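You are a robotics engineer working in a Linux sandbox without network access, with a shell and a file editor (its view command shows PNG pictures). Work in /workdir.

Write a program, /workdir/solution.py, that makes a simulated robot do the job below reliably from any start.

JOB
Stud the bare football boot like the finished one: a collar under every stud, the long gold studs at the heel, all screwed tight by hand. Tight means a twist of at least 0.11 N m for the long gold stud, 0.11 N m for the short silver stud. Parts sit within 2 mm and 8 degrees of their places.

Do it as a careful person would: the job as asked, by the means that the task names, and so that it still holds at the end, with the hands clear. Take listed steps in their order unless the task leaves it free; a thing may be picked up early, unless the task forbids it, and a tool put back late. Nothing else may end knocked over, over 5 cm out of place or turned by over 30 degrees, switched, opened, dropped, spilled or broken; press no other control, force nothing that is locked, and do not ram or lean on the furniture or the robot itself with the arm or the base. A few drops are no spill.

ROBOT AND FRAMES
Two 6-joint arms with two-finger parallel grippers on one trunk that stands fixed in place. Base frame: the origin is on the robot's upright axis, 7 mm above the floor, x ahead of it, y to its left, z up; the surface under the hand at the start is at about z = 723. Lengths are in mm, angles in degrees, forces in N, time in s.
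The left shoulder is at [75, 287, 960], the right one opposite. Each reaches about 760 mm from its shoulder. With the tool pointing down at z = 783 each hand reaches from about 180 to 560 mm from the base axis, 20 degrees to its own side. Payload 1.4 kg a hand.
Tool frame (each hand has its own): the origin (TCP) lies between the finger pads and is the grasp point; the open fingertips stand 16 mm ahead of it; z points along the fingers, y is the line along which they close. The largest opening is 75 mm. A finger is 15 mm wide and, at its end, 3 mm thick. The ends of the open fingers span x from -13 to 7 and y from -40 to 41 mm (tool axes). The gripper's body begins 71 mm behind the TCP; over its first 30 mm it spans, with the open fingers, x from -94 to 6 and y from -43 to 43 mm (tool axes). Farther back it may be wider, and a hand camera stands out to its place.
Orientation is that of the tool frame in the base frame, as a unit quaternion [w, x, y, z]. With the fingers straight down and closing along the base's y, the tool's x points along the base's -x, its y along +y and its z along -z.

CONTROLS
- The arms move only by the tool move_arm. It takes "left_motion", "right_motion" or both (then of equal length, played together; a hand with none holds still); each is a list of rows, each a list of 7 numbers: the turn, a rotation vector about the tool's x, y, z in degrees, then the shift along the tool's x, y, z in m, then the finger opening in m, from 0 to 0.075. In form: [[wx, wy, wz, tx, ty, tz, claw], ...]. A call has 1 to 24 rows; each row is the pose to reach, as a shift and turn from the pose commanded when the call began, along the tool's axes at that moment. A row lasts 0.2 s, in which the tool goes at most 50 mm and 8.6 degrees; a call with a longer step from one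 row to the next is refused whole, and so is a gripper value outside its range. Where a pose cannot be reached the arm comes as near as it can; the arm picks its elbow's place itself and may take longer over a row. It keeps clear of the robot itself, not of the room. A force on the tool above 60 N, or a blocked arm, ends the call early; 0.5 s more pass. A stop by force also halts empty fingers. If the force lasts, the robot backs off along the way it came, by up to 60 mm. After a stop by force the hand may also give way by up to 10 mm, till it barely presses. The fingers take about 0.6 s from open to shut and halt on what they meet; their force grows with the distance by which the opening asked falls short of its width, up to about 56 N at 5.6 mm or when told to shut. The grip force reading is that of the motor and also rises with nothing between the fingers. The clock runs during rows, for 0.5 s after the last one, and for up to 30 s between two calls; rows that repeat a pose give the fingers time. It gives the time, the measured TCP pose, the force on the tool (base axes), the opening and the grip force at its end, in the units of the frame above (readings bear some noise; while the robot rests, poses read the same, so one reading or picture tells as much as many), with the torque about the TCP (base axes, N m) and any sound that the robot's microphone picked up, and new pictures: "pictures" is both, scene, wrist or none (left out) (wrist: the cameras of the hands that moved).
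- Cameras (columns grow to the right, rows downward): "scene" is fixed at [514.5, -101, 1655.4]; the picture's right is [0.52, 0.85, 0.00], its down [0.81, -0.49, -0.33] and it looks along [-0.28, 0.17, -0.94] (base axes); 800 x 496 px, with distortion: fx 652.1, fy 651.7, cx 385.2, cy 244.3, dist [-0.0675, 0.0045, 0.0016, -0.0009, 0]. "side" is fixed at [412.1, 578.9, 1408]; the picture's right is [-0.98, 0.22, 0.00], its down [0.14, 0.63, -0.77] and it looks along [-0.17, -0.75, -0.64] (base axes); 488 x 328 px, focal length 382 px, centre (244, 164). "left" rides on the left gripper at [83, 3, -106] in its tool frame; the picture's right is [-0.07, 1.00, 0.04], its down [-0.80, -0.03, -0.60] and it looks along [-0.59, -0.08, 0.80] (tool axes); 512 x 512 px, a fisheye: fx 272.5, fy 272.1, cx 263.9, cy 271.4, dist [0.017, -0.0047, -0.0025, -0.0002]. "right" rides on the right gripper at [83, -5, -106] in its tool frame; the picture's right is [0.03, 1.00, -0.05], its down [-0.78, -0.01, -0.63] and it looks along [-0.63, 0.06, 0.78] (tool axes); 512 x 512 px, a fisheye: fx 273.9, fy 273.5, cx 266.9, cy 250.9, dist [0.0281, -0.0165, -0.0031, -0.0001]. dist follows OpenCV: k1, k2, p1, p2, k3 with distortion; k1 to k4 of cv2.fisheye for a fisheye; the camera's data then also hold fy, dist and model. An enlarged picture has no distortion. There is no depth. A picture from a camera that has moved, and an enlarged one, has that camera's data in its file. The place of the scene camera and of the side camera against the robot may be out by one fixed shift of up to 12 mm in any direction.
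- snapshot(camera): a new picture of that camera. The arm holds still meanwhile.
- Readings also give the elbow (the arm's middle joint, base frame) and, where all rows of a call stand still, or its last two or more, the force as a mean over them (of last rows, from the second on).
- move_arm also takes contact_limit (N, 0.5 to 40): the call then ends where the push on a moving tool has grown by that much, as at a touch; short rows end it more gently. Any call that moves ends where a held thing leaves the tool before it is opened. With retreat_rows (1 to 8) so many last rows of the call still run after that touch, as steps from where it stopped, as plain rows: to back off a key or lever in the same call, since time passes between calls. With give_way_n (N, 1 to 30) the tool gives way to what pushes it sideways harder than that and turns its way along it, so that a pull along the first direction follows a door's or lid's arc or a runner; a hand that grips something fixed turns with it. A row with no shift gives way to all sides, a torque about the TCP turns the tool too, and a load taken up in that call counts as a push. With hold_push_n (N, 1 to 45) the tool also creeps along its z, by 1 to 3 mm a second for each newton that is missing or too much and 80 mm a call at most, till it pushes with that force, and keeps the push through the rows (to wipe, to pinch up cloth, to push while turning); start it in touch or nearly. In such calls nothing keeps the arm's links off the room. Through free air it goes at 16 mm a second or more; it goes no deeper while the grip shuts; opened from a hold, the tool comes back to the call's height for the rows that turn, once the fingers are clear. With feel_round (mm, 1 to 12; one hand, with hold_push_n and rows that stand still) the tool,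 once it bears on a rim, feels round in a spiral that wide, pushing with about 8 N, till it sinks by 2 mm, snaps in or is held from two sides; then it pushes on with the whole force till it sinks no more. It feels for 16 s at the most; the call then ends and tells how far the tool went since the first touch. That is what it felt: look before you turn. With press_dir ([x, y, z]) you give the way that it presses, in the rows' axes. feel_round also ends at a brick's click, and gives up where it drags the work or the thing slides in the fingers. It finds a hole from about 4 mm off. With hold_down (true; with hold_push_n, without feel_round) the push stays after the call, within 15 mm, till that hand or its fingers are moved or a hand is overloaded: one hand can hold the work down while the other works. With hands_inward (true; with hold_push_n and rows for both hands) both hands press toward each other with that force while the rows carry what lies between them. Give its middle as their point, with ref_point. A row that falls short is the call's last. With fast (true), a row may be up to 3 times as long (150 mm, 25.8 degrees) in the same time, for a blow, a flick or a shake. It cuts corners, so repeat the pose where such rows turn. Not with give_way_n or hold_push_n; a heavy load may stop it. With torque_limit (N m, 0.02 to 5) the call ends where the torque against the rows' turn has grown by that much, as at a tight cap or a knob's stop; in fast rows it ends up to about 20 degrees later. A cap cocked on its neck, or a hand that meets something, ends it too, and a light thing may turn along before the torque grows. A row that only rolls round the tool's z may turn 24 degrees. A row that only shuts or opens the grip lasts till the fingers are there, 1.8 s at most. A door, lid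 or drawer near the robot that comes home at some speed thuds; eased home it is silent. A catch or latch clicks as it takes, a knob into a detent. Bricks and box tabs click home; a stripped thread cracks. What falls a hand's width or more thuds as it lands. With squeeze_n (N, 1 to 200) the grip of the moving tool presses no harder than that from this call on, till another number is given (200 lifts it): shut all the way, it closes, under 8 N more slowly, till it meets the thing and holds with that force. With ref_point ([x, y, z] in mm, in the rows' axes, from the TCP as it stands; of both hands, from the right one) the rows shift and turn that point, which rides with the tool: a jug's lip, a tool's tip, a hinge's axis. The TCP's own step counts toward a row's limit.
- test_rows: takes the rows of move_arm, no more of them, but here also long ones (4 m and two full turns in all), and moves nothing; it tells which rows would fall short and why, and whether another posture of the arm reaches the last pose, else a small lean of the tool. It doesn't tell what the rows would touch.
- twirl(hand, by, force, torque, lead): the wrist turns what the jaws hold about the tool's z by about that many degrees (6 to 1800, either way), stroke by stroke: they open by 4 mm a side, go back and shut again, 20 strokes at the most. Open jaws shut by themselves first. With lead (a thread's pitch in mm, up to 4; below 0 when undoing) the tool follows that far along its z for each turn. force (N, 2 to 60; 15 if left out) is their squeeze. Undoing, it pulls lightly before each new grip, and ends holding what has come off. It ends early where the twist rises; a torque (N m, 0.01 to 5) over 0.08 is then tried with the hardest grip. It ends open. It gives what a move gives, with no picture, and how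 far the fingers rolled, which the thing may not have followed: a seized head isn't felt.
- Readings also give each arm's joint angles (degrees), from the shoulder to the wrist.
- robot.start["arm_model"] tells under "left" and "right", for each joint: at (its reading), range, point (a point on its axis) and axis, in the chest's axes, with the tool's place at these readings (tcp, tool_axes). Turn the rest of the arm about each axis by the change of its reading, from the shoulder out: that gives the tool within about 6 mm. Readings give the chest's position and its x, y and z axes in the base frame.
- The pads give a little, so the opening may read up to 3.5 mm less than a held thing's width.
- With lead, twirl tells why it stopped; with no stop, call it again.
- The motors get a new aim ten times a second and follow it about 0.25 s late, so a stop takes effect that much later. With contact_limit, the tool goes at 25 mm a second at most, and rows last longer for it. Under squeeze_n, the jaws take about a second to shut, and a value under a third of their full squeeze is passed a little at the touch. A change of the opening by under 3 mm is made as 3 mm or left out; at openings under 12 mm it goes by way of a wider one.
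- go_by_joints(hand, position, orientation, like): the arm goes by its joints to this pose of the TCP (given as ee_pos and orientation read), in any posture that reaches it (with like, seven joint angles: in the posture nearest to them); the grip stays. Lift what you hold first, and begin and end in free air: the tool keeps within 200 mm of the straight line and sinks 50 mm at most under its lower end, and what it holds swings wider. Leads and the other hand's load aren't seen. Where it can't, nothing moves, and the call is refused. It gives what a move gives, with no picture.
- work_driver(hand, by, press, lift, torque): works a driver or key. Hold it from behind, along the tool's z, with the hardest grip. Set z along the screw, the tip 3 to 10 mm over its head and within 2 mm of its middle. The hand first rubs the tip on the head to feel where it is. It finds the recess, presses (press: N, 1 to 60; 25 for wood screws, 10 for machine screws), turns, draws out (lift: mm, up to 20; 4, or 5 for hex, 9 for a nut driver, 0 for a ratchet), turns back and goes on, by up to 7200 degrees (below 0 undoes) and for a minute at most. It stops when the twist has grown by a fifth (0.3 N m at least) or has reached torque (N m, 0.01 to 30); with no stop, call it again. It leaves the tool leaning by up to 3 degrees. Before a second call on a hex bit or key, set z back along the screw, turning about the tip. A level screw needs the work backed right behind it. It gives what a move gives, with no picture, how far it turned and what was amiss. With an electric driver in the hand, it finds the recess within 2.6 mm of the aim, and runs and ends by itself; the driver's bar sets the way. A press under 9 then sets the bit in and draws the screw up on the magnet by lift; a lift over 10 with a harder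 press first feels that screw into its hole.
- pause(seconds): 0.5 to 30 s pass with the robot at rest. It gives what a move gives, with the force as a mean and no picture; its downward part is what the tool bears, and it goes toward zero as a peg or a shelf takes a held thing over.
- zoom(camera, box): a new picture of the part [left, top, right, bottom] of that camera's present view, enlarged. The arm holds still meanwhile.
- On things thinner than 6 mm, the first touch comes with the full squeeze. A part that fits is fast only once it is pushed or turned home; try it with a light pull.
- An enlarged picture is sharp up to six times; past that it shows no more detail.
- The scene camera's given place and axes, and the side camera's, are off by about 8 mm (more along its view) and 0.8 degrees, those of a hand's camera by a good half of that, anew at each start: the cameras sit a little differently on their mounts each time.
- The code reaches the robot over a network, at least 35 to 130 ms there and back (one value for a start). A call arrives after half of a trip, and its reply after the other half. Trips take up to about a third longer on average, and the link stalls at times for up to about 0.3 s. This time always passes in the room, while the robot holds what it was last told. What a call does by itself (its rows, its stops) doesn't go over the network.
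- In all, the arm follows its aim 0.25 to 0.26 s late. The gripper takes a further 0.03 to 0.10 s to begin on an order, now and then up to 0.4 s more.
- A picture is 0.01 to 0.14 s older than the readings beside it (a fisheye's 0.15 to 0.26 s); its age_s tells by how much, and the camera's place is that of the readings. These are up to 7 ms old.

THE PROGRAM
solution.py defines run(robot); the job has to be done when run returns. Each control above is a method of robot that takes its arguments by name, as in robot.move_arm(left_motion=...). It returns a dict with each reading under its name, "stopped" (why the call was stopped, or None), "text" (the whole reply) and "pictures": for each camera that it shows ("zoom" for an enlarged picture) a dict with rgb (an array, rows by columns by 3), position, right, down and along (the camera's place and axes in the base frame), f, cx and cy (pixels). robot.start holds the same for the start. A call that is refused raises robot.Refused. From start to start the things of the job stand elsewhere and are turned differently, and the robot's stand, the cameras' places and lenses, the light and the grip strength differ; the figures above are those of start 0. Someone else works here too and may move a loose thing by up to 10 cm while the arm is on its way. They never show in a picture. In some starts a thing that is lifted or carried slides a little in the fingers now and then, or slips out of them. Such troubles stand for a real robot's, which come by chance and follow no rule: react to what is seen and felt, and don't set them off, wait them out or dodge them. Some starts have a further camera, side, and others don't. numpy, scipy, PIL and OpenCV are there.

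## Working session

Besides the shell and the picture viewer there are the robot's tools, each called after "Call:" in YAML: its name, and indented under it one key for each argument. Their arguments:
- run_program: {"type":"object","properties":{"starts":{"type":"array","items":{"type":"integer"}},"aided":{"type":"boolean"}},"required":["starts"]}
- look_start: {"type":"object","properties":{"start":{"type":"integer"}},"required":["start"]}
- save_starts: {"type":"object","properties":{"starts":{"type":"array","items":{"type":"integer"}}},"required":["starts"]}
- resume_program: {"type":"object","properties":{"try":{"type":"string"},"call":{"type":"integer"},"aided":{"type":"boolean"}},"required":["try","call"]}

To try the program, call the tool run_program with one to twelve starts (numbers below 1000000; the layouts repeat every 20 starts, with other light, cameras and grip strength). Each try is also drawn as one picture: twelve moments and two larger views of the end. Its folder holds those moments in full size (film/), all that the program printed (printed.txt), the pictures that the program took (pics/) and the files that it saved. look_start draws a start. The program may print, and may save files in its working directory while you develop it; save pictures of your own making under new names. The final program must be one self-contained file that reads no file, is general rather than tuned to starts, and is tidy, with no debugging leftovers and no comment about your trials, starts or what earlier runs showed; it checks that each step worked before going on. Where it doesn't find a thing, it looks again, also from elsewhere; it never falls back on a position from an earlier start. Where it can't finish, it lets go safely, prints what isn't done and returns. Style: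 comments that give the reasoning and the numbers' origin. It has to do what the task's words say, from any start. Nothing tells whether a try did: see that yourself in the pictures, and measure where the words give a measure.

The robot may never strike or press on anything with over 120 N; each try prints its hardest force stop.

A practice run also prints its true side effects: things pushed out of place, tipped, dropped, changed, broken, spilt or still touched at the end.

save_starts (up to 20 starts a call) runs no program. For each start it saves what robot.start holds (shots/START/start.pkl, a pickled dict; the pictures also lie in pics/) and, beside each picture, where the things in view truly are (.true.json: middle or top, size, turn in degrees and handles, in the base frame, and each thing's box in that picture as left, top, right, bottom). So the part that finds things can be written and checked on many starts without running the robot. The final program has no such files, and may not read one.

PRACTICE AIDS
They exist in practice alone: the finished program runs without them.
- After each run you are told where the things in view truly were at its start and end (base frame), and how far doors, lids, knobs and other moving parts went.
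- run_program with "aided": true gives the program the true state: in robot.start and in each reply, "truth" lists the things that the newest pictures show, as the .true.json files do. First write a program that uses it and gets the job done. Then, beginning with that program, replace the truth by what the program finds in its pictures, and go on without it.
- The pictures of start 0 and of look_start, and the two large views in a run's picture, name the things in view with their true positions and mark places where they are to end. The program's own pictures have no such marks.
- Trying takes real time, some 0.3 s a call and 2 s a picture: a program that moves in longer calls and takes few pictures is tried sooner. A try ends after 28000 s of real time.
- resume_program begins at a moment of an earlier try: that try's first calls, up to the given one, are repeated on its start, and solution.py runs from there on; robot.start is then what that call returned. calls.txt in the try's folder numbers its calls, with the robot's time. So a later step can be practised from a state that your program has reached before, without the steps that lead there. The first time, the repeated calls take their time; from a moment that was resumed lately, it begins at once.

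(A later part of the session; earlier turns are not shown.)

```bash
cd /workdir && ls dev dev/src && wc -l dev/src/* && cat dev/src/10_* dev/src/20_*
```

```text
dev:
ba.py
base0.py
build.py
cal.py
ds.py
e1.py
e2.py
e3.py
e4.py
e5.py
e6.py
e7.py
e8.py
g.py
kin.py
lg.py
lib.py
mkds.py
mont.py
ms.py
py
rec.py
replay.py
resume.py
sk.py
src
st.py
state.py
sub.py
t1.py
t2.py
t3.py
t4.py
t5.py
t6.py
t7.py
t8.py
t9.py
tr
u2.py
util.py
vis0.py

dev/src:
10_maths.py
20_shapes.py
30_pictures.py
40_chain.py
45_calibration.py
50_arm.py
60_space.py
65_parts.py
70_bench.py
75_search.py
80_plans.py
85_handling.py
90_fitting.py
95_job.py
   112 dev/src/10_maths.py
   127 dev/src/20_shapes.py
   212 dev/src/30_pictures.py
    63 dev/src/40_chain.py
   179 dev/src/45_calibration.py
   218 dev/src/50_arm.py
   185 dev/src/60_space.py
    62 dev/src/65_parts.py
   239 dev/src/70_bench.py
    76 dev/src/75_search.py
   167 dev/src/80_plans.py
   139 dev/src/85_handling.py
   211 dev/src/90_fitting.py
    81 dev/src/95_job.py
  2071 total
import itertools
from collections import Counter, namedtuple

import cv2
import numpy as np
from scipy.spatial import ConvexHull
from scipy.spatial.transform import Rotation

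# ---------------------------------------------------------------------------------------------
# Poses. Lengths are mm and angles degrees; every function also takes arrays of its arguments.
# ---------------------------------------------------------------------------------------------

X, Y, Z = np.eye(3)


def norm(vectors):
    return np.linalg.norm(vectors, axis=-1)


def unit(vectors):
    return vectors / (norm(vectors)[..., None] + 1e-12)


def grid(*ranges):
    return [values.ravel() for values in np.meshgrid(*ranges, indexing="ij")]


def turn(vector):
    """The rotation matrix of a rotation vector."""
    vector = np.array(vector, float)
    return Rotation.from_rotvec(np.radians(vector).reshape(-1, 3)).as_matrix().reshape(vector.shape + (3,))


def about(axis, angle):
    return turn(np.multiply.outer(angle, axis))


def turn_of(matrix):
    """The rotation vector of a rotation matrix."""
    flat = np.array(matrix).reshape(-1, 3, 3)
    return np.degrees(Rotation.from_matrix(flat).as_rotvec()).reshape(matrix.shape[:-1])


def yaw_of(vectors):
    return np.degrees(np.arctan2(vectors[..., 1], vectors[..., 0]))


def pose(rotation=np.eye(3), position=(0, 0, 0)):
    rotation, position = np.asarray(rotation), np.asarray(position)
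    result = np.zeros(np.broadcast_shapes(rotation.shape[:-2], position.shape[:-1]) + (4, 4))
    result[..., :3, :3], result[..., :3, 3], result[..., 3, 3] = rotation, position, 1
    return result


def shift(vector):
    return pose(position=vector)


def place_of(frame):
    return frame[..., :3, 3]


def axes_of(frame):
    return frame[..., :3, :3]


def inverse(frame):
    return np.linalg.inv(frame)


def carry(frame, points):
    """Points given in the frame, in the axes that the frame itself is given in."""
    points = np.asarray(points, float)
    origin = place_of(frame) if points.ndim == 1 else place_of(frame)[..., None, :]
    return points @ axes_of(frame).swapaxes(-1, -2) + origin


def nudge(frame, step):
    """The frame shifted by step[:3] and turned about its own origin by step[3:]."""
    step = np.asarray(step, float)
    return pose(turn(step[..., 3:]) @ axes_of(frame), place_of(frame) + step[..., :3])


def step_between(frame, goal):
    """The step with which nudge takes the frame to the goal."""
    rotation = turn_of(axes_of(goal) @ axes_of(frame).swapaxes(-1, -2))
    return np.concatenate([place_of(goal) - place_of(frame), rotation], axis=-1)


def refine(misfit, prior, spread, start=None, rounds=4):
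    """Robust least squares with a Gaussian prior: gives the best values and their covariance.

    misfit maps rows of values to rows of errors in standard deviations. Errors far beyond the
    usual ones count less and less, so that a wrong match does not drag the answer along.
    """
    values = np.array(prior if start is None else start, float)
    stiffness = np.linalg.inv(spread)
    probes = np.vstack([np.zeros(len(values)), 1e-4 * np.eye(len(values))])
    for _ in range(rounds):
        errors = misfit(values + probes)
        slope, error = (errors[1:] - errors[0]).T / 1e-4, errors[0]
        step = np.zeros(len(values))
        for _ in range(4):
            left = error + slope @ step
            weight = 1 / (1 + (left / max(2.0, 2 * np.median(np.abs(left)))) ** 2)
            normal = stiffness + slope.T @ (slope * weight[:, None])
            step = -np.linalg.solve(normal, stiffness @ (values - prior) + slope.T @ (weight * error))
        values += step
    spread = np.linalg.inv(normal)
    return values, (spread + spread.T) / 2


# ---------------------------------------------------------------------------------------------
# The work as a model. The board's frame has its origin in the middle of the board's top, X away
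# from the robot and Y to its left. All things share one size factor, which is measured anew
# each time; lengths in this frame are those of a board 620 mm long. The figures come from
# photogrammetry with the hand cameras.
# ---------------------------------------------------------------------------------------------


class Solid:
    """A convex body: its faces hide things, and its edges are what a picture shows of it."""

    def __init__(self, corners):
        hull = ConvexHull(corners)
        face, corner = np.nonzero(hull.neighbors > np.arange(len(hull.neighbors))[:, None])
        sides = hull.equations[np.c_[face, hull.neighbors[face, corner]]]
        flatness = (sides[:, 0, :3] * sides[:, 1, :3]).sum(1)
        real = flatness < 0.99999
        self.ends = hull.points[hull.simplices[face[:, None], (corner[:, None] + [1, 2]) % 3]][real]
        self.sides, self.sharp = sides[real], flatness[real] < 0.87
        self.planes = np.unique(hull.equations.round(5), axis=0)

    def edges(self, eye, spacing, creases):
        """Evenly spread points on the edges that the eye sees, and the way outward across them."""
        facing = self.sides @ np.r_[eye, 1] > 0
        seen = (facing[:, 0] != facing[:, 1]) | (facing.all(1) & self.sharp & creases)
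        start, along = self.ends[seen, 0], self.ends[seen, 1] - self.ends[seen, 0]
        across = np.cross(along, unit(start - eye))
        across[(across * self.sides[seen, :, :3].sum(1)).sum(1) < 0] *= -1
        marks = np.r_[0, np.cumsum(norm(across))]
        spots = np.arange(spacing / 2, marks[-1], spacing)
        edge = np.searchsorted(marks, spots) - 1
        share = (spots - marks[edge]) / norm(across[edge])
        return start[edge] + share[:, None] * along[edge], unit(across[edge])

    def hides(self, eye, points, grown):
        """Which points' lines of sight pass through the body, once it has grown by so much."""
        near = points @ self.planes[:, :3].T + self.planes[:, 3] - grown
        rise = self.planes @ np.r_[eye, 1] - grown - near + 1e-12
        enter = np.where(rise < 0, -near / rise, 0).max(1)
        leave = np.where(rise > 0, -near / rise, 1).min(1)
        return np.maximum(enter, 0) < leave


def lathe(profile, sides=32):
    """A turned body about z from (radius, height) pairs; with six sides, a corner lies along x."""
    spokes = about(Z, np.arange(sides) * 360 / sides) @ X
    return Solid(np.vstack([radius * spokes + height * Z for radius, height in profile]))


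def block(xs, ys, zs):
    return Solid(np.array(list(itertools.product(xs, ys, zs)), float))


class Shape:
    """Solids that make one thing. Its tone weighs red, green and blue so that it stands out
    bright; bare metal mirrors its surroundings and has none, but shows its creases."""

    def __init__(self, name, solids, tone=None, spacing=1.5):
        self.name, self.solids, self.tone, self.spacing = name, solids, tone, spacing
        self.corners = np.unique(np.vstack([solid.ends.reshape(-1, 3) for solid in solids]), axis=0)
        self.bottom, self.top = self.corners[:, 2].min(), self.corners[:, 2].max()
        self.middle = (self.corners.min(0) + self.corners.max(0)) / 2
        self.radius = norm(self.corners - self.middle).max()


ORANGE, BRASS, DARK = np.float32([[1, -1.2, 0], [0.75, 0, -1], [-0.4, -0.4, -0.2]])
HEX_FLATS, HEX_CORNERS, HEX_LENGTH, THREAD_LENGTH = 12.1, 14.0, 7.8, 9.0


def stud_shape(name, height):
    """A stud stands along z; its origin lies in the face of the hexagon that meets the collar."""
    return Shape(name, [lathe([(HEX_CORNERS / 2, 0), (HEX_CORNERS / 2, HEX_LENGTH)], 6),
                        lathe([(5.5, 7), (5.98, HEX_LENGTH - 0.1), (5.05, height - 1.2), (4.5, height - 0.35), (3.7, height)]),
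                        lathe([(2.35, -THREAD_LENGTH), (2.35, 1)])])


def finger_shapes(side):
    """A whole finger, and the outline of its tip with the rubber pad, about the pad's corner."""
    def solid(rows):
        return Solid(np.array([(x, side * y, z) for xs, ys, z in rows for x in xs for y in ys], float))

    whole = solid([((0, -13.5), (0, 3.2), 0.5), ((11, -59), (0, 12), -55)])
    pad = solid([((0, -13.5), (0.1, 2), 0), ((1.5, -30.5), (0, 2), -20)])
    back = solid([((0, -13.5), (1.5, 2.5), 0.9), ((0, -13.5), (1.05, 3.0), 0), ((2.5, -13.5), (1.05, 5.4), -20)])
    return Shape("finger", [whole]), Shape("fingertip", [pad, back], DARK, 0.15)


GOLD, SILVER = stud_shape("long gold stud", 17.6), stud_shape("short silver stud", 12.6)
COLLAR = Shape("collar", [lathe([(9.2, 0), (9.2, 4.0), (8.0, 8.85)])], ORANGE)
BUSH = Shape("bush", [lathe([(4.7, 0), (4.7, 3.5), (4.0, 4.1)])], BRASS, 0.8)
RACK_HOLE = Shape("hole", [lathe([(2.8, -0.01), (2.8, 0)])], DARK, 0.7)
FINGERS = {side: finger_shapes(side) for side in (1, -1)}

TABLE_Z = -8.7
SOCKETS = np.array([[72.9 + side * half, y, 149.1] for side in (1, -1)
                    for half, y in ((20.85, -52.0), (29.1, -173.8), (26.2, -221.95))])
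SINK = 0.5  # a loose collar beds so far into its socket
FINISHED_SOCKETS = SOCKETS + 305.0 * Y
PEGS = np.array([[x, 14.3 + 53.2 * k, 6.0] for x in (-104.55, -51.35) for k in range(3)])
RACK_HOLES = np.array([[-82.5, -58.3 - 44.5 * k, 12.0] for k in range(6)])


class Thing:
    """A shape at a pose in the board's frame."""

    def __init__(self, shape, frame):
        self.shape, self.frame = shape, frame

    @property
    def middle(self):
        return carry(self.frame, self.shape.middle)

    @property
    def axis(self):
        return self.frame[:3, 2]

    @property
    def waist(self):
        """The middle of what the fingers hold: of a stud's hexagon, or of a collar."""
        return carry(self.frame, 4.0 * Z)

    @property
    def corners(self):
        """Its outermost points. A stud bears on things 30 degrees round from the flats that show."""
        return carry(self.frame @ pose(about(Z, 30)), self.shape.corners)
```

```bash
cd /workdir && cat dev/src/30_*
```

```text
# ---------------------------------------------------------------------------------------------
# Pictures: finding the model's edges in them
# ---------------------------------------------------------------------------------------------


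class Picture:
    """A picture with its lens. Whoever takes it sets its frame (the camera in the board's frame)
    and its screens (things that may hide others)."""

    def __init__(self, data):
        self.rgb = cv2.GaussianBlur(np.float32(data["rgb"]), (0, 0), 0.7)
        self.size = np.array(self.rgb.shape[1::-1])
        self.focal = np.array([data["f"], data.get("fy", data["f"])])
        self.centre = np.array([data["cx"], data["cy"]]) - 0.5  # the data count from a pixel's corner
        self.model, self.dist = data.get("model"), np.array(data.get("dist", np.zeros(5)), float)
        axes = np.array([data["right"], data["down"], data["along"]]).T
        self.reported = pose(turn(turn_of(axes)), data["position"])
        self.frame, self.screens = self.reported, []

    def pixels(self, points, frame=None):
        """Where points show, by OpenCV's lens models."""
        local = carry(inverse(self.frame if frame is None else frame), points)
        flat, depth, k = local[..., :2], local[..., 2:], self.dist
        if self.model == "fisheye":
            angle = np.arctan2(norm(flat)[..., None], depth)
            flat = unit(flat) * angle * np.polyval([k[3], k[2], k[1], k[0], 1], angle ** 2)
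        else:
            flat = flat / np.maximum(depth, 1)
            square = (flat ** 2).sum(-1, keepdims=True)
            radial = np.polyval([k[4], k[1], k[0], 1], square)
            flat = flat * (radial + 2 * (flat @ k[[3, 2]])[..., None]) + square * k[[3, 2]]
        return flat * self.focal + self.centre

    def rays(self, pixels):
        """The directions in which pixels look."""
        matrix = np.diag([*self.focal, 1])
        matrix[:2, 2] = self.centre
        undistort = cv2.fisheye.undistortPoints if self.model == "fisheye" else cv2.undistortPoints
        flat = undistort(np.array(pixels, float).reshape(-1, 1, 2), matrix, self.dist)[:, 0]
        return unit(np.c_[flat, np.ones(len(flat))]) @ axes_of(self.frame).T

    def grain(self, point):
        """Pixels to the millimetre at a point."""
        return self.focal[0] / norm(point - place_of(self.frame))

    def holds(self, points):
        pixels = self.pixels(points)
        return ((pixels > 4) & (pixels < self.size - 5)).all(1)

    def shows(self, points, owner=None):
        """Which points are in view. Their owner is not hidden by its own earlier likeness."""
        shown, eye = self.holds(points), place_of(self.frame)
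        rays = unit(points - eye)
        for screen in self.screens:
            way = screen.middle - eye
            itself = owner and owner.shape is screen.shape and norm(owner.middle - screen.middle) < 11
            if way @ way - (rays @ way).max() ** 2 < screen.shape.radius ** 2 and not itself:
                back = inverse(screen.frame)
                for solid in screen.shape.solids:
                    shown &= ~solid.hides(carry(back, eye), carry(back, points), 0.5)
        return shown

    def colours(self, pixels):
        flat = np.float32(pixels).reshape(-1, pixels.shape[-2], 2)
        found = cv2.remap(self.rgb, flat, None, cv2.INTER_LINEAR, borderMode=cv2.BORDER_REPLICATE)
        return found.reshape(pixels.shape[:-1] + (3,))

    def outline(self, thing, density=1):
        """The thing's visible edges: points in its own frame, their pixels and the normals there."""
        shape, eye = thing.shape, carry(inverse(thing.frame), place_of(self.frame))
        edges = [solid.edges(eye, shape.spacing / density, shape.tone is None) for solid in shape.solids]
        points, across = map(np.vstack, zip(*edges))
        keep = self.shows(carry(thing.frame, points), thing)
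        # A thing of one plain tone shows no edge against another part of itself.
        beyond = points if shape.tone is None else points + 2 * shape.radius * unit(points - eye)
        for solid in shape.solids:
            keep &= ~solid.hides(eye, beyond, -0.05)
        points, across = points[keep], across[keep]
        pixels = self.pixels(carry(thing.frame, points))
        along = self.pixels(carry(thing.frame, points + 0.01 * np.cross(across, unit(points - eye)))) - pixels
        return points, pixels, unit(np.c_[-along[:, 1], along[:, 0]])

    def edge_offsets(self, pixels, normals, reach, tone):
        """How far along each normal the best edge lies, to a fraction of a pixel; NaN for none."""
        steps = np.arange(-reach - 2, reach + 2.01, 0.25)
        profile = self.colours(pixels[:, None] + normals[:, None] * steps[:, None])
        fall, steps = profile[:, :-8] - profile[:, 8:], steps[4:-4]
        fall = norm(fall) if tone is None else fall @ tone
        peak = (fall / (1 + (steps / reach) ** 2)).argmax(1)
        height = fall[np.arange(len(peak)), peak]
        weight = np.maximum(fall - 0.6 * height[:, None], 1e-9) * (np.abs(steps - steps[peak, None]) < 2.5)
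        found = (height > 4) & (np.abs(steps[peak]) < reach + 0.5)  # grain makes steps of 3 grey levels
        return np.where(found, weight @ steps / weight.sum(1), np.nan)

    def best_match(self, things, radius):
        """Slides the outlines of the things (one thing, in several poses) over the picture by up
        to radius mm. Gives the share of the best outline that lies on edges, its thing and its shift."""
        outlines = [(thing, *self.outline(thing)[1:]) for thing in things]
        outlines = [outline for outline in outlines if len(outline[1]) >= 10]
        if not outlines:
            return 0.0, things[0], np.zeros(2)
        pixels, tone = np.vstack([outline[1] for outline in outlines]), things[0].shape.tone
        zoom = min(2.0, 48 / np.ptp(pixels, axis=0).max())  # coarse enough to forgive a pose 5 degrees out
        span = int(radius * self.grain(things[0].middle) * zoom) + 1
        corner = np.floor(pixels.min(0) - (span + 3) / zoom)
        size = (pixels.max(0) + (span + 3) / zoom - corner).astype(int) + 2
        patch = cv2.warpAffine(self.rgb, np.c_[np.eye(2), -corner], tuple(size), borderMode=cv2.BORDER_REPLICATE)
        patch = cv2.GaussianBlur(cv2.resize(patch, None, fx=zoom, fy=zoom, interpolation=cv2.INTER_AREA), (0, 0), 0.6)
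        down, right = np.gradient(patch if tone is None else (patch @ tone)[..., None], axis=(0, 1))
        strength = np.hypot(norm(down), norm(right))
        scale = cv2.dilate(strength, np.ones((3, 3))) + 2
        maps = []
        for cos, sin, _ in about(Z, np.arange(16) * 22.5) @ X:
            fall = -cos * right - sin * down
            agreement = (norm(fall) if tone is None else fall[..., 0]) - norm(cos * down - sin * right)
            maps.append(np.maximum(agreement, 0) / scale)
        windows = np.lib.stride_tricks.sliding_window_view(np.float32(maps), (2 * span + 1,) * 2, axis=(1, 2))
        best = (0.0, things[0], np.zeros(2))
        for thing, pixels, normals in outlines:
            columns, rows = np.rint((pixels - corner + 0.5) * zoom - 0.5 - span).astype(int).T
            ways = np.rint(np.degrees(np.arctan2(normals[:, 1], normals[:, 0])) / 22.5).astype(int) % 16
            scores = windows[ways, rows, columns].mean(0)
            if scores.max() > best[0]:
                row, column = np.unravel_index(scores.argmax(), scores.shape)
                best = (float(scores.max()), thing, (np.array([column, row]) - span) / zoom)
        return best

    def evidence(self, thing):
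        """For how many mm of the thing's outline the picture has an edge of the same direction,
        beyond the third that chance gives in a busy place."""
        _, pixels, normals = self.outline(thing, 3)
        if not len(pixels):
            return 0.0
        step = max(1.0, 0.25 * self.grain(thing.middle))
        across, along = step * normals, step * normals @ [[0, 1], [-1, 0]]

        def change(at, way):
            return norm(self.colours(at + way) - self.colours(at - way))

        beside = (change(pixels + 2.5 * across, across) + change(pixels - 2.5 * across, across)) / 2
        found = change(pixels, across) > 2.5 + np.maximum(2 * change(pixels, along), beside)
        return (found - 0.3).sum() * thing.shape.spacing / 3

    def sight(self, thing, radius):
        """The pixel of a thing's middle, from its whole outline; None if it is not seen within radius mm."""
        _, pixels, normals = self.outline(thing)
        if len(pixels) < 15 or np.ptp(pixels, axis=0).min() < 2.5:
            return None
        moved = self.best_match([thing], radius)[2]
        reach = max(1.5, np.ptp(pixels, axis=0).max() / 30)
        offsets = self.edge_offsets(pixels + moved, normals, reach, thing.shape.tone)
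        found = np.isfinite(offsets)
        if found.mean() < 0.6:
            return None
        slopes = np.c_[normals, np.ones(len(normals))][found] * 6 / reach  # a shift, and a swelling by blur
        offsets = offsets[found] * 6 / reach
        fit, spread = refine(lambda rows: rows @ slopes.T - offsets, np.zeros(3),
                             np.diag([4, 4, 0.1]) * reach ** 2, rounds=2)
        if (np.abs(slopes @ fit - offsets) < 2.5).sum() < 0.6 * len(pixels) or np.trace(spread) > (reach / 6) ** 2:
            return None
        return self.pixels(thing.middle) + moved + fit[:2]

    def slid(self, thing, moved, plane):
        """The thing shifted within a plane (given by its normal) so that its image moves so far."""
        eye, ray = place_of(self.frame), self.rays(self.pixels(thing.middle) + moved)[0]
        goal = eye + ray * ((thing.middle - eye) @ plane) / (ray @ plane)
        return Thing(thing.shape, shift(goal - thing.middle) @ thing.frame)

    def orange_spots(self):
        """The middles of the orange patches. Gold and wood have under 1.5 times as much red as green."""
        red, green, blue = np.moveaxis(self.rgb, 2, 0)
        mask = (red + 5 > 1.5 * (green + 5)) & (red > 1.9 * blue) & (red > 45)
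        mask = cv2.morphologyEx(np.uint8(mask), cv2.MORPH_CLOSE, np.ones((3, 3)))
        _, _, stats, middles = cv2.connectedComponentsWithStats(mask)
        return middles[1:][stats[1:, cv2.CC_STAT_AREA] > 12]

    def corner_spots(self, grain):
        """The pixels round which edges run in all directions, the strongest first: not the straight
        edges of board and rack, but any small thing."""
        down, right = np.gradient(cv2.GaussianBlur(np.sqrt(self.rgb), (0, 0), 0.5 * grain) * grain, axis=(0, 1))
        xx, xy, yy = (cv2.GaussianBlur((a * b).sum(2), (0, 0), 4.5 * grain)
                      for a, b in ((right, right), (right, down), (down, down)))
        weakest = (xx + yy) / 2 - np.hypot((xx - yy) / 2, xy)
        peaks = weakest == cv2.dilate(weakest, np.ones((2 * int(7 * grain) + 1,) * 2))
        rows, columns = np.nonzero(peaks & (weakest > 0.05))  # silver on the grey board gives 0.1 and more
        return np.c_[columns, rows][np.argsort(-weakest[rows, columns])]

    def fit(self, thing, doubt, axes=np.eye(3)):
        """The thing with its outline pulled onto the picture's edges. The doubt holds the standard
        deviations of its pose, as a shift along and a turn about the axes."""
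        values, pivot = np.zeros(6), pose(axes, thing.waist)

        def frames(rows):
            return pivot @ nudge(pose(), rows) @ inverse(pivot) @ thing.frame

        for reach in np.array([0.8, 0.45, 0.25, 0.2]) * self.grain(thing.middle):
            points, pixels, normals = self.outline(Thing(thing.shape, frames(values)), 3)
            if len(points) < 15:
                break
            offsets = self.edge_offsets(pixels, normals, max(1.2, reach), thing.shape.tone)
            found = np.isfinite(offsets)
            if found.sum() < 15:
                break

            def misfit(rows):
                across = ((self.pixels(carry(frames(rows), points)) - pixels) * normals).sum(-1)
                return (across - offsets)[:, found] / max(0.4, reach / 3)

            values = refine(misfit, np.zeros(6), np.diag(np.square(doubt, dtype=float)), values, rounds=2)[0]
        return Thing(thing.shape, frames(values))
```

```bash
cd /workdir && cat dev/src/40_* dev/src/45_*
```

```text
# ---------------------------------------------------------------------------------------------
# The arms' kinematics
# ---------------------------------------------------------------------------------------------

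JOINTS = [0, 1, 3, 4, 5, 6]  # the third of the seven readings belongs to no joint


class Chain:
    """An arm as its model and its readings describe it, in the base frame."""

    def __init__(self, model, chest):
        self.zero = np.array(model["at"])[JOINTS]
        self.low, self.high = np.array(model["range"])[JOINTS].T
        self.points = np.array(model["point"])[JOINTS] + chest
        self.axes = unit(np.array(model["axis"])[JOINTS])
        self.tool = pose(turn(turn_of(np.array(model["tool_axes"]).T)), np.array(model["tcp"]) + chest)
        # Each joint as a 4 x 4 twist, for which Rodrigues' formula holds as for a plain turn.
        self.twists = np.zeros((6, 4, 4))
        self.twists[:, :3, :3] = np.cross(np.eye(3), self.axes[:, None])
        self.twists[:, :3, 3] = np.cross(self.points, self.axes)

    def links(self, angles):
        """The tool's pose, and a point on each joint's axis and that axis' direction."""
        turned = np.radians(angles - self.zero)[..., None, None]
        moves = np.eye(4) + np.sin(turned) * self.twists + (1 - np.cos(turned)) * (self.twists @ self.twists)
        for joint in range(1, 6):
            moves[..., joint, :, :] = moves[..., joint - 1, :, :] @ moves[..., joint, :, :]
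        points = (axes_of(moves) @ self.points[..., None])[..., 0] + place_of(moves)
        return moves[..., 5, :, :] @ self.tool, points, (axes_of(moves) @ self.axes[..., None])[..., 0]

    def forward(self, angles):
        return self.links(angles)[0]

    def slopes(self, angles, point=(0, 0, 0)):
        """The tool's pose, and the step of a point of the tool for a degree of each joint (columns)."""
        tool, points, axes = self.links(angles)
        levers = np.radians(np.cross(axes, carry(tool, point)[..., None, :] - points))
        return tool, np.concatenate([levers, axes], axis=-1).swapaxes(-1, -2)

    def solve(self, goals):
        """The joint angles for tool poses, whatever the joints' ranges; NaN where there are none."""
        angles = np.zeros(goals.shape[:-2] + (6,)) + [0, 45, 75, 30, 90, 0]  # elbow up, wrist straight
        angles[..., 0] = yaw_of(place_of(goals) - self.points[0]) * self.axes[0, 2]
        weight = np.array([1, 1, 1, 4, 4, 4])  # a degree at the wrist moves the fingers by 4 mm
        for _ in range(18):
            tool, slopes = self.slopes(angles)
            error, slopes = step_between(tool, goals) * weight, slopes * weight[:, None]
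            normal = slopes.swapaxes(-1, -2) @ slopes + 1e-3 * np.eye(6)
            step = np.linalg.solve(normal, slopes.swapaxes(-1, -2) @ error[..., None])[..., 0]
            step /= np.maximum(1, np.abs(step).max(-1, keepdims=True) / 25)
            angles = np.clip(angles + step, self.low - 5, self.high + 5)
        return np.where(norm(error)[..., None] < 0.02, angles, np.nan)

    def load(self, angles):
        """The torque of the arm's weight on each joint in N m. Rough masses do: it is only scaled."""
        tool, points, axes = self.links(angles)
        ends = np.concatenate([points, carry(tool, [-40, 0, -50])[..., None, :]], axis=-2)
        middles = (ends[..., :-1, :] + ends[..., 1:, :]) / 2
        borne = np.triu(np.ones((6, 6))) * [0, 1.5, 1.0, 0.5, 0.4, 0.75] * 9.81e-3
        levers = borne @ middles - borne.sum(1)[:, None] * points
        return (np.cross(levers, -Z) * axes).sum(-1)


# ---------------------------------------------------------------------------------------------
# Calibration: where the board, the cameras and the fingers truly are
# ---------------------------------------------------------------------------------------------

HANDS = ("left", "right")
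PAD_CORNER = np.array([5.5, 0, 15])  # the fingertips' corner on the camera's side: the grip frame's origin


class Calibration:
    """A Kalman filter over all that lies between the motors' readings and the pictures.

    Every sighting of a known mark improves it. What it cannot foresee (the gears' play) is kept
    as a slack of each joint that is forgotten as that joint moves on.
    """

    SLACK = np.array([0.09, 0.05, 0.06, 0.09, 0.12, 0.14])  # the scatter left in a fit of many views

    def __init__(self, start):
        chest = np.round(start["chest position"])  # the trunk is fixed; the fraction is noise
        self.chains = {hand: Chain(start["arm_model"][hand], chest) for hand in HANDS}
        self.mounts = {name: Picture(start["pictures"][name]).reported for name in (*HANDS, "scene")}
        # Means and standard deviations; those of the cameras and joints follow the robot's description.
        priors = {"board": ([460, 0, 738, 0, 0, 0], [100, 100, 10, 0.4, 0.4, 20]), "scale": ([1], [0.03]),
                  "boot": ([0] * 3, [0.1, 0.1, 0.03]), "scene": ([0] * 6, [10, 10, 12, 0.8, 0.8, 0.8])}
        for hand in HANDS:
            self.mounts[hand] = inverse(self.chains[hand].tool) @ self.mounts[hand]
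            priors[hand] = ([0] * 6, [4, 4, 4, 0.5, 0.5, 0.5])
            priors[hand, "foot"] = ([0] * 6, [1, 1, 1, 0.4, 0.4, 0.1])
            priors[hand, "zero"] = ([0] * 6, [2] * 6)
            priors[hand, "sag"] = ([0, 0.035, 0.04, 0.3, 0.15, 0], [0.01, 0.03, 0.05, 0.15, 0.15, 0.15])
            priors[hand, "slack"] = ([0] * 6, self.SLACK)
        ends = np.cumsum([len(mean) for mean, _ in priors.values()])
        self.index = {key: np.arange(end - len(priors[key][0]), end) for key, end in zip(priors, ends)}
        self.values, doubts = (np.concatenate(column).astype(float) for column in zip(*priors.values()))
        self.spread = np.diag(doubts ** 2)
        self.prior = self.lessons = None
        self.begin_survey()

    def get(self, key, values=None):
        return (self.values if values is None else values)[..., self.index[key]]

    @property
    def scale(self):
        return self.get("scale")[0]

    def on_board(self, frame, values=None):
        """A pose of the base frame, in the board's frame."""
        local = inverse(nudge(pose(), self.get("board", values))) @ frame
        return pose(axes_of(local), place_of(local) / self.get("scale", values))

    def on_base(self, frame):
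        return nudge(pose(), self.get("board")) @ pose(axes_of(frame), place_of(frame) * self.scale)

    def boot(self, values=None):
        """How the bare boot's stand, which is loose, has slid and turned on the board."""
        middle = SOCKETS.mean(0)
        return nudge(shift(middle), self.get("boot", values) @ np.eye(6)[[0, 1, 5]]) @ shift(-middle)

    def bend(self, hand, angles, values=None):
        """How far each joint truly stands beyond its reading."""
        return (self.get((hand, "zero"), values) + self.get((hand, "slack"), values)
                + self.get((hand, "sag"), values) * self.chains[hand].load(angles))

    def foot(self, hand, values=None):
        """How the whole arm is out of place, about its shoulder."""
        shoulder = self.chains[hand].points[0]
        return nudge(shift(shoulder), self.get((hand, "foot"), values)) @ shift(-shoulder)

    def on_tool(self, hand, angles, frame, values=None):
        """Where a frame that rides on the tool is at these joint angles."""
        tool = self.chains[hand].forward(angles + self.bend(hand, angles, values))
        return self.on_board(self.foot(hand, values) @ tool @ frame, values)

    def grip(self, hand, angles, values=None):
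        return self.on_tool(hand, angles, shift(PAD_CORNER), values)

    def solve(self, hand, grips):
        """The joint readings that give these grip frames."""
        angles = self.chains[hand].solve(inverse(self.foot(hand)) @ self.on_base(grips) @ shift(-PAD_CORNER))
        return angles - self.bend(hand, angles - self.bend(hand, angles))

    def camera(self, name, angles=None, values=None):
        mount = self.mounts[name] @ nudge(pose(), self.get(name, values))
        return self.on_tool(name, angles, mount, values) if name in HANDS else self.on_board(mount, values)

    def doubt(self, name, angles, point):
        """The standard deviation of a point's place, as seen from that camera."""
        probes = self.values + np.linalg.cholesky(self.spread).T * 1e-3
        seen = carry(inverse(self.camera(name, angles, probes)), point)
        return np.linalg.norm(seen - carry(inverse(self.camera(name, angles)), point)) * 1e3

    def moved(self, hand, travel):
        index, kept = self.index[hand, "slack"], np.exp(-np.abs(travel) / 2)
        self.values[index] *= kept
        self.spread[index] *= kept[:, None]
        self.spread[:, index] *= kept
        self.spread[index, index] += self.SLACK ** 2 * (1.02 - kept ** 2)

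    def loosen(self, body, distance):
        """Allows for the board or the boot having slid that far."""
        index = self.index[body][[0, 1, -1]]
        self.spread[index, index] += np.square([distance, distance, distance / (2 if body == "boot" else 5)])

    def begin_survey(self):
        if self.lessons is None:
            self.prior, self.lessons = (self.values.copy(), self.spread.copy()), []

    def end_survey(self, hand):
        """Takes the scale and that camera's mount as known. The many close views that follow share
        their small errors, and would only wear these down."""
        index = np.r_[self.index["scale"], self.index[hand]]
        self.spread -= 0.9999 * self.spread[:, index] @ np.linalg.solve(self.spread[index][:, index], self.spread[index])
        self.lessons = None

    def learn(self, misfit):
        self.values, self.spread = refine(misfit, self.values, self.spread)
        if self.lessons is None:
            return
        # The first pictures are weighed at poor guesses, so all are weighed anew at the best one.
        self.lessons.append(misfit)
        best, (self.values, self.spread) = self.values, map(np.copy, self.prior)
        for lesson in self.lessons:
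            for hand in HANDS:
                self.moved(hand, np.full(6, 90.0))
            self.values, self.spread = refine(lesson, self.values, self.spread, best, rounds=1)

    def learn_marks(self, name, angles, picture, points, pixels, errors, on_boot=False):
        """Takes in that these points show at these pixels, give or take the errors."""
        at_first = carry(inverse(self.boot()), points)

        def misfit(rows):
            places = np.where(np.c_[on_boot], carry(self.boot(rows), at_first), points)
            off = picture.pixels(places, self.camera(name, angles, rows)) - pixels
            return (off / errors[:, None]).reshape(len(rows), -1)

        self.learn(misfit)
        picture.frame = self.camera(name, angles)

    def learn_fingers(self, hand, picture, points, pixels):
        """Takes in that these points of the grip frame show at these pixels of the hand's own camera."""
        def misfit(rows):
            eyes = shift(-PAD_CORNER) @ self.mounts[hand] @ nudge(pose(), self.get(hand, rows))
            return (picture.pixels(points, eyes) - pixels).reshape(len(rows), -1) / 0.4

        self.learn(misfit)

    def find_board(self, name, angles, picture, collars):
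        """Finds the board wherever it lies, by the pattern of its orange collars (their middles)."""
        spots = picture.orange_spots()
        if len(spots) < 7:
            return False
        picture.frame = self.camera(name, angles)
        eye, rays, best = place_of(picture.frame), picture.rays(spots), (6.0, None)
        # Each guess turns the board and slides it till one collar lies on the ray of one spot.
        for yaw, collar in itertools.product(range(-48, 49, 3), collars):
            hits = eye + rays * ((collar[2] - eye[2]) / np.minimum(rays[:, 2:], -0.05))
            guesses = pose(about(Z, yaw), (hits - about(Z, yaw) @ collar) * [1, 1, 0])
            sights = unit(carry(guesses, collars) - eye)
            guess = ((sights @ rays.T).max(2) > np.cos(0.05)).sum(1).argmax()
            sight = sights[guess]
            for tolerance in (0.05, 0.03, 0.02):  # radians; the camera may be turned by some degrees
                nearest = (sight @ rays.T).argmax(1)
                gaps = norm(sight - rays[nearest])
                paired = (gaps < tolerance) & ((sight @ rays.T).argmax(0)[nearest] == np.arange(len(sight)))
                if paired.sum() < 5:
                    break
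                sight = Rotation.align_vectors(rays[nearest[paired]], sight[paired])[0].apply(sight)
            score = (1 - gaps[paired] / 0.04).sum()
            if score > best[0]:
                best = (score, guesses[guess], paired, nearest[paired])
        if best[1] is None:
            return False
        _, guess, paired, nearest = best
        self.values[self.index["board"]] = step_between(pose(), self.on_base(guess))
        self.loosen("board", 30)
        self.learn_marks(name, angles, picture, collars[paired], spots[nearest], 2 * picture.grain(collars[paired]))
        return True
```

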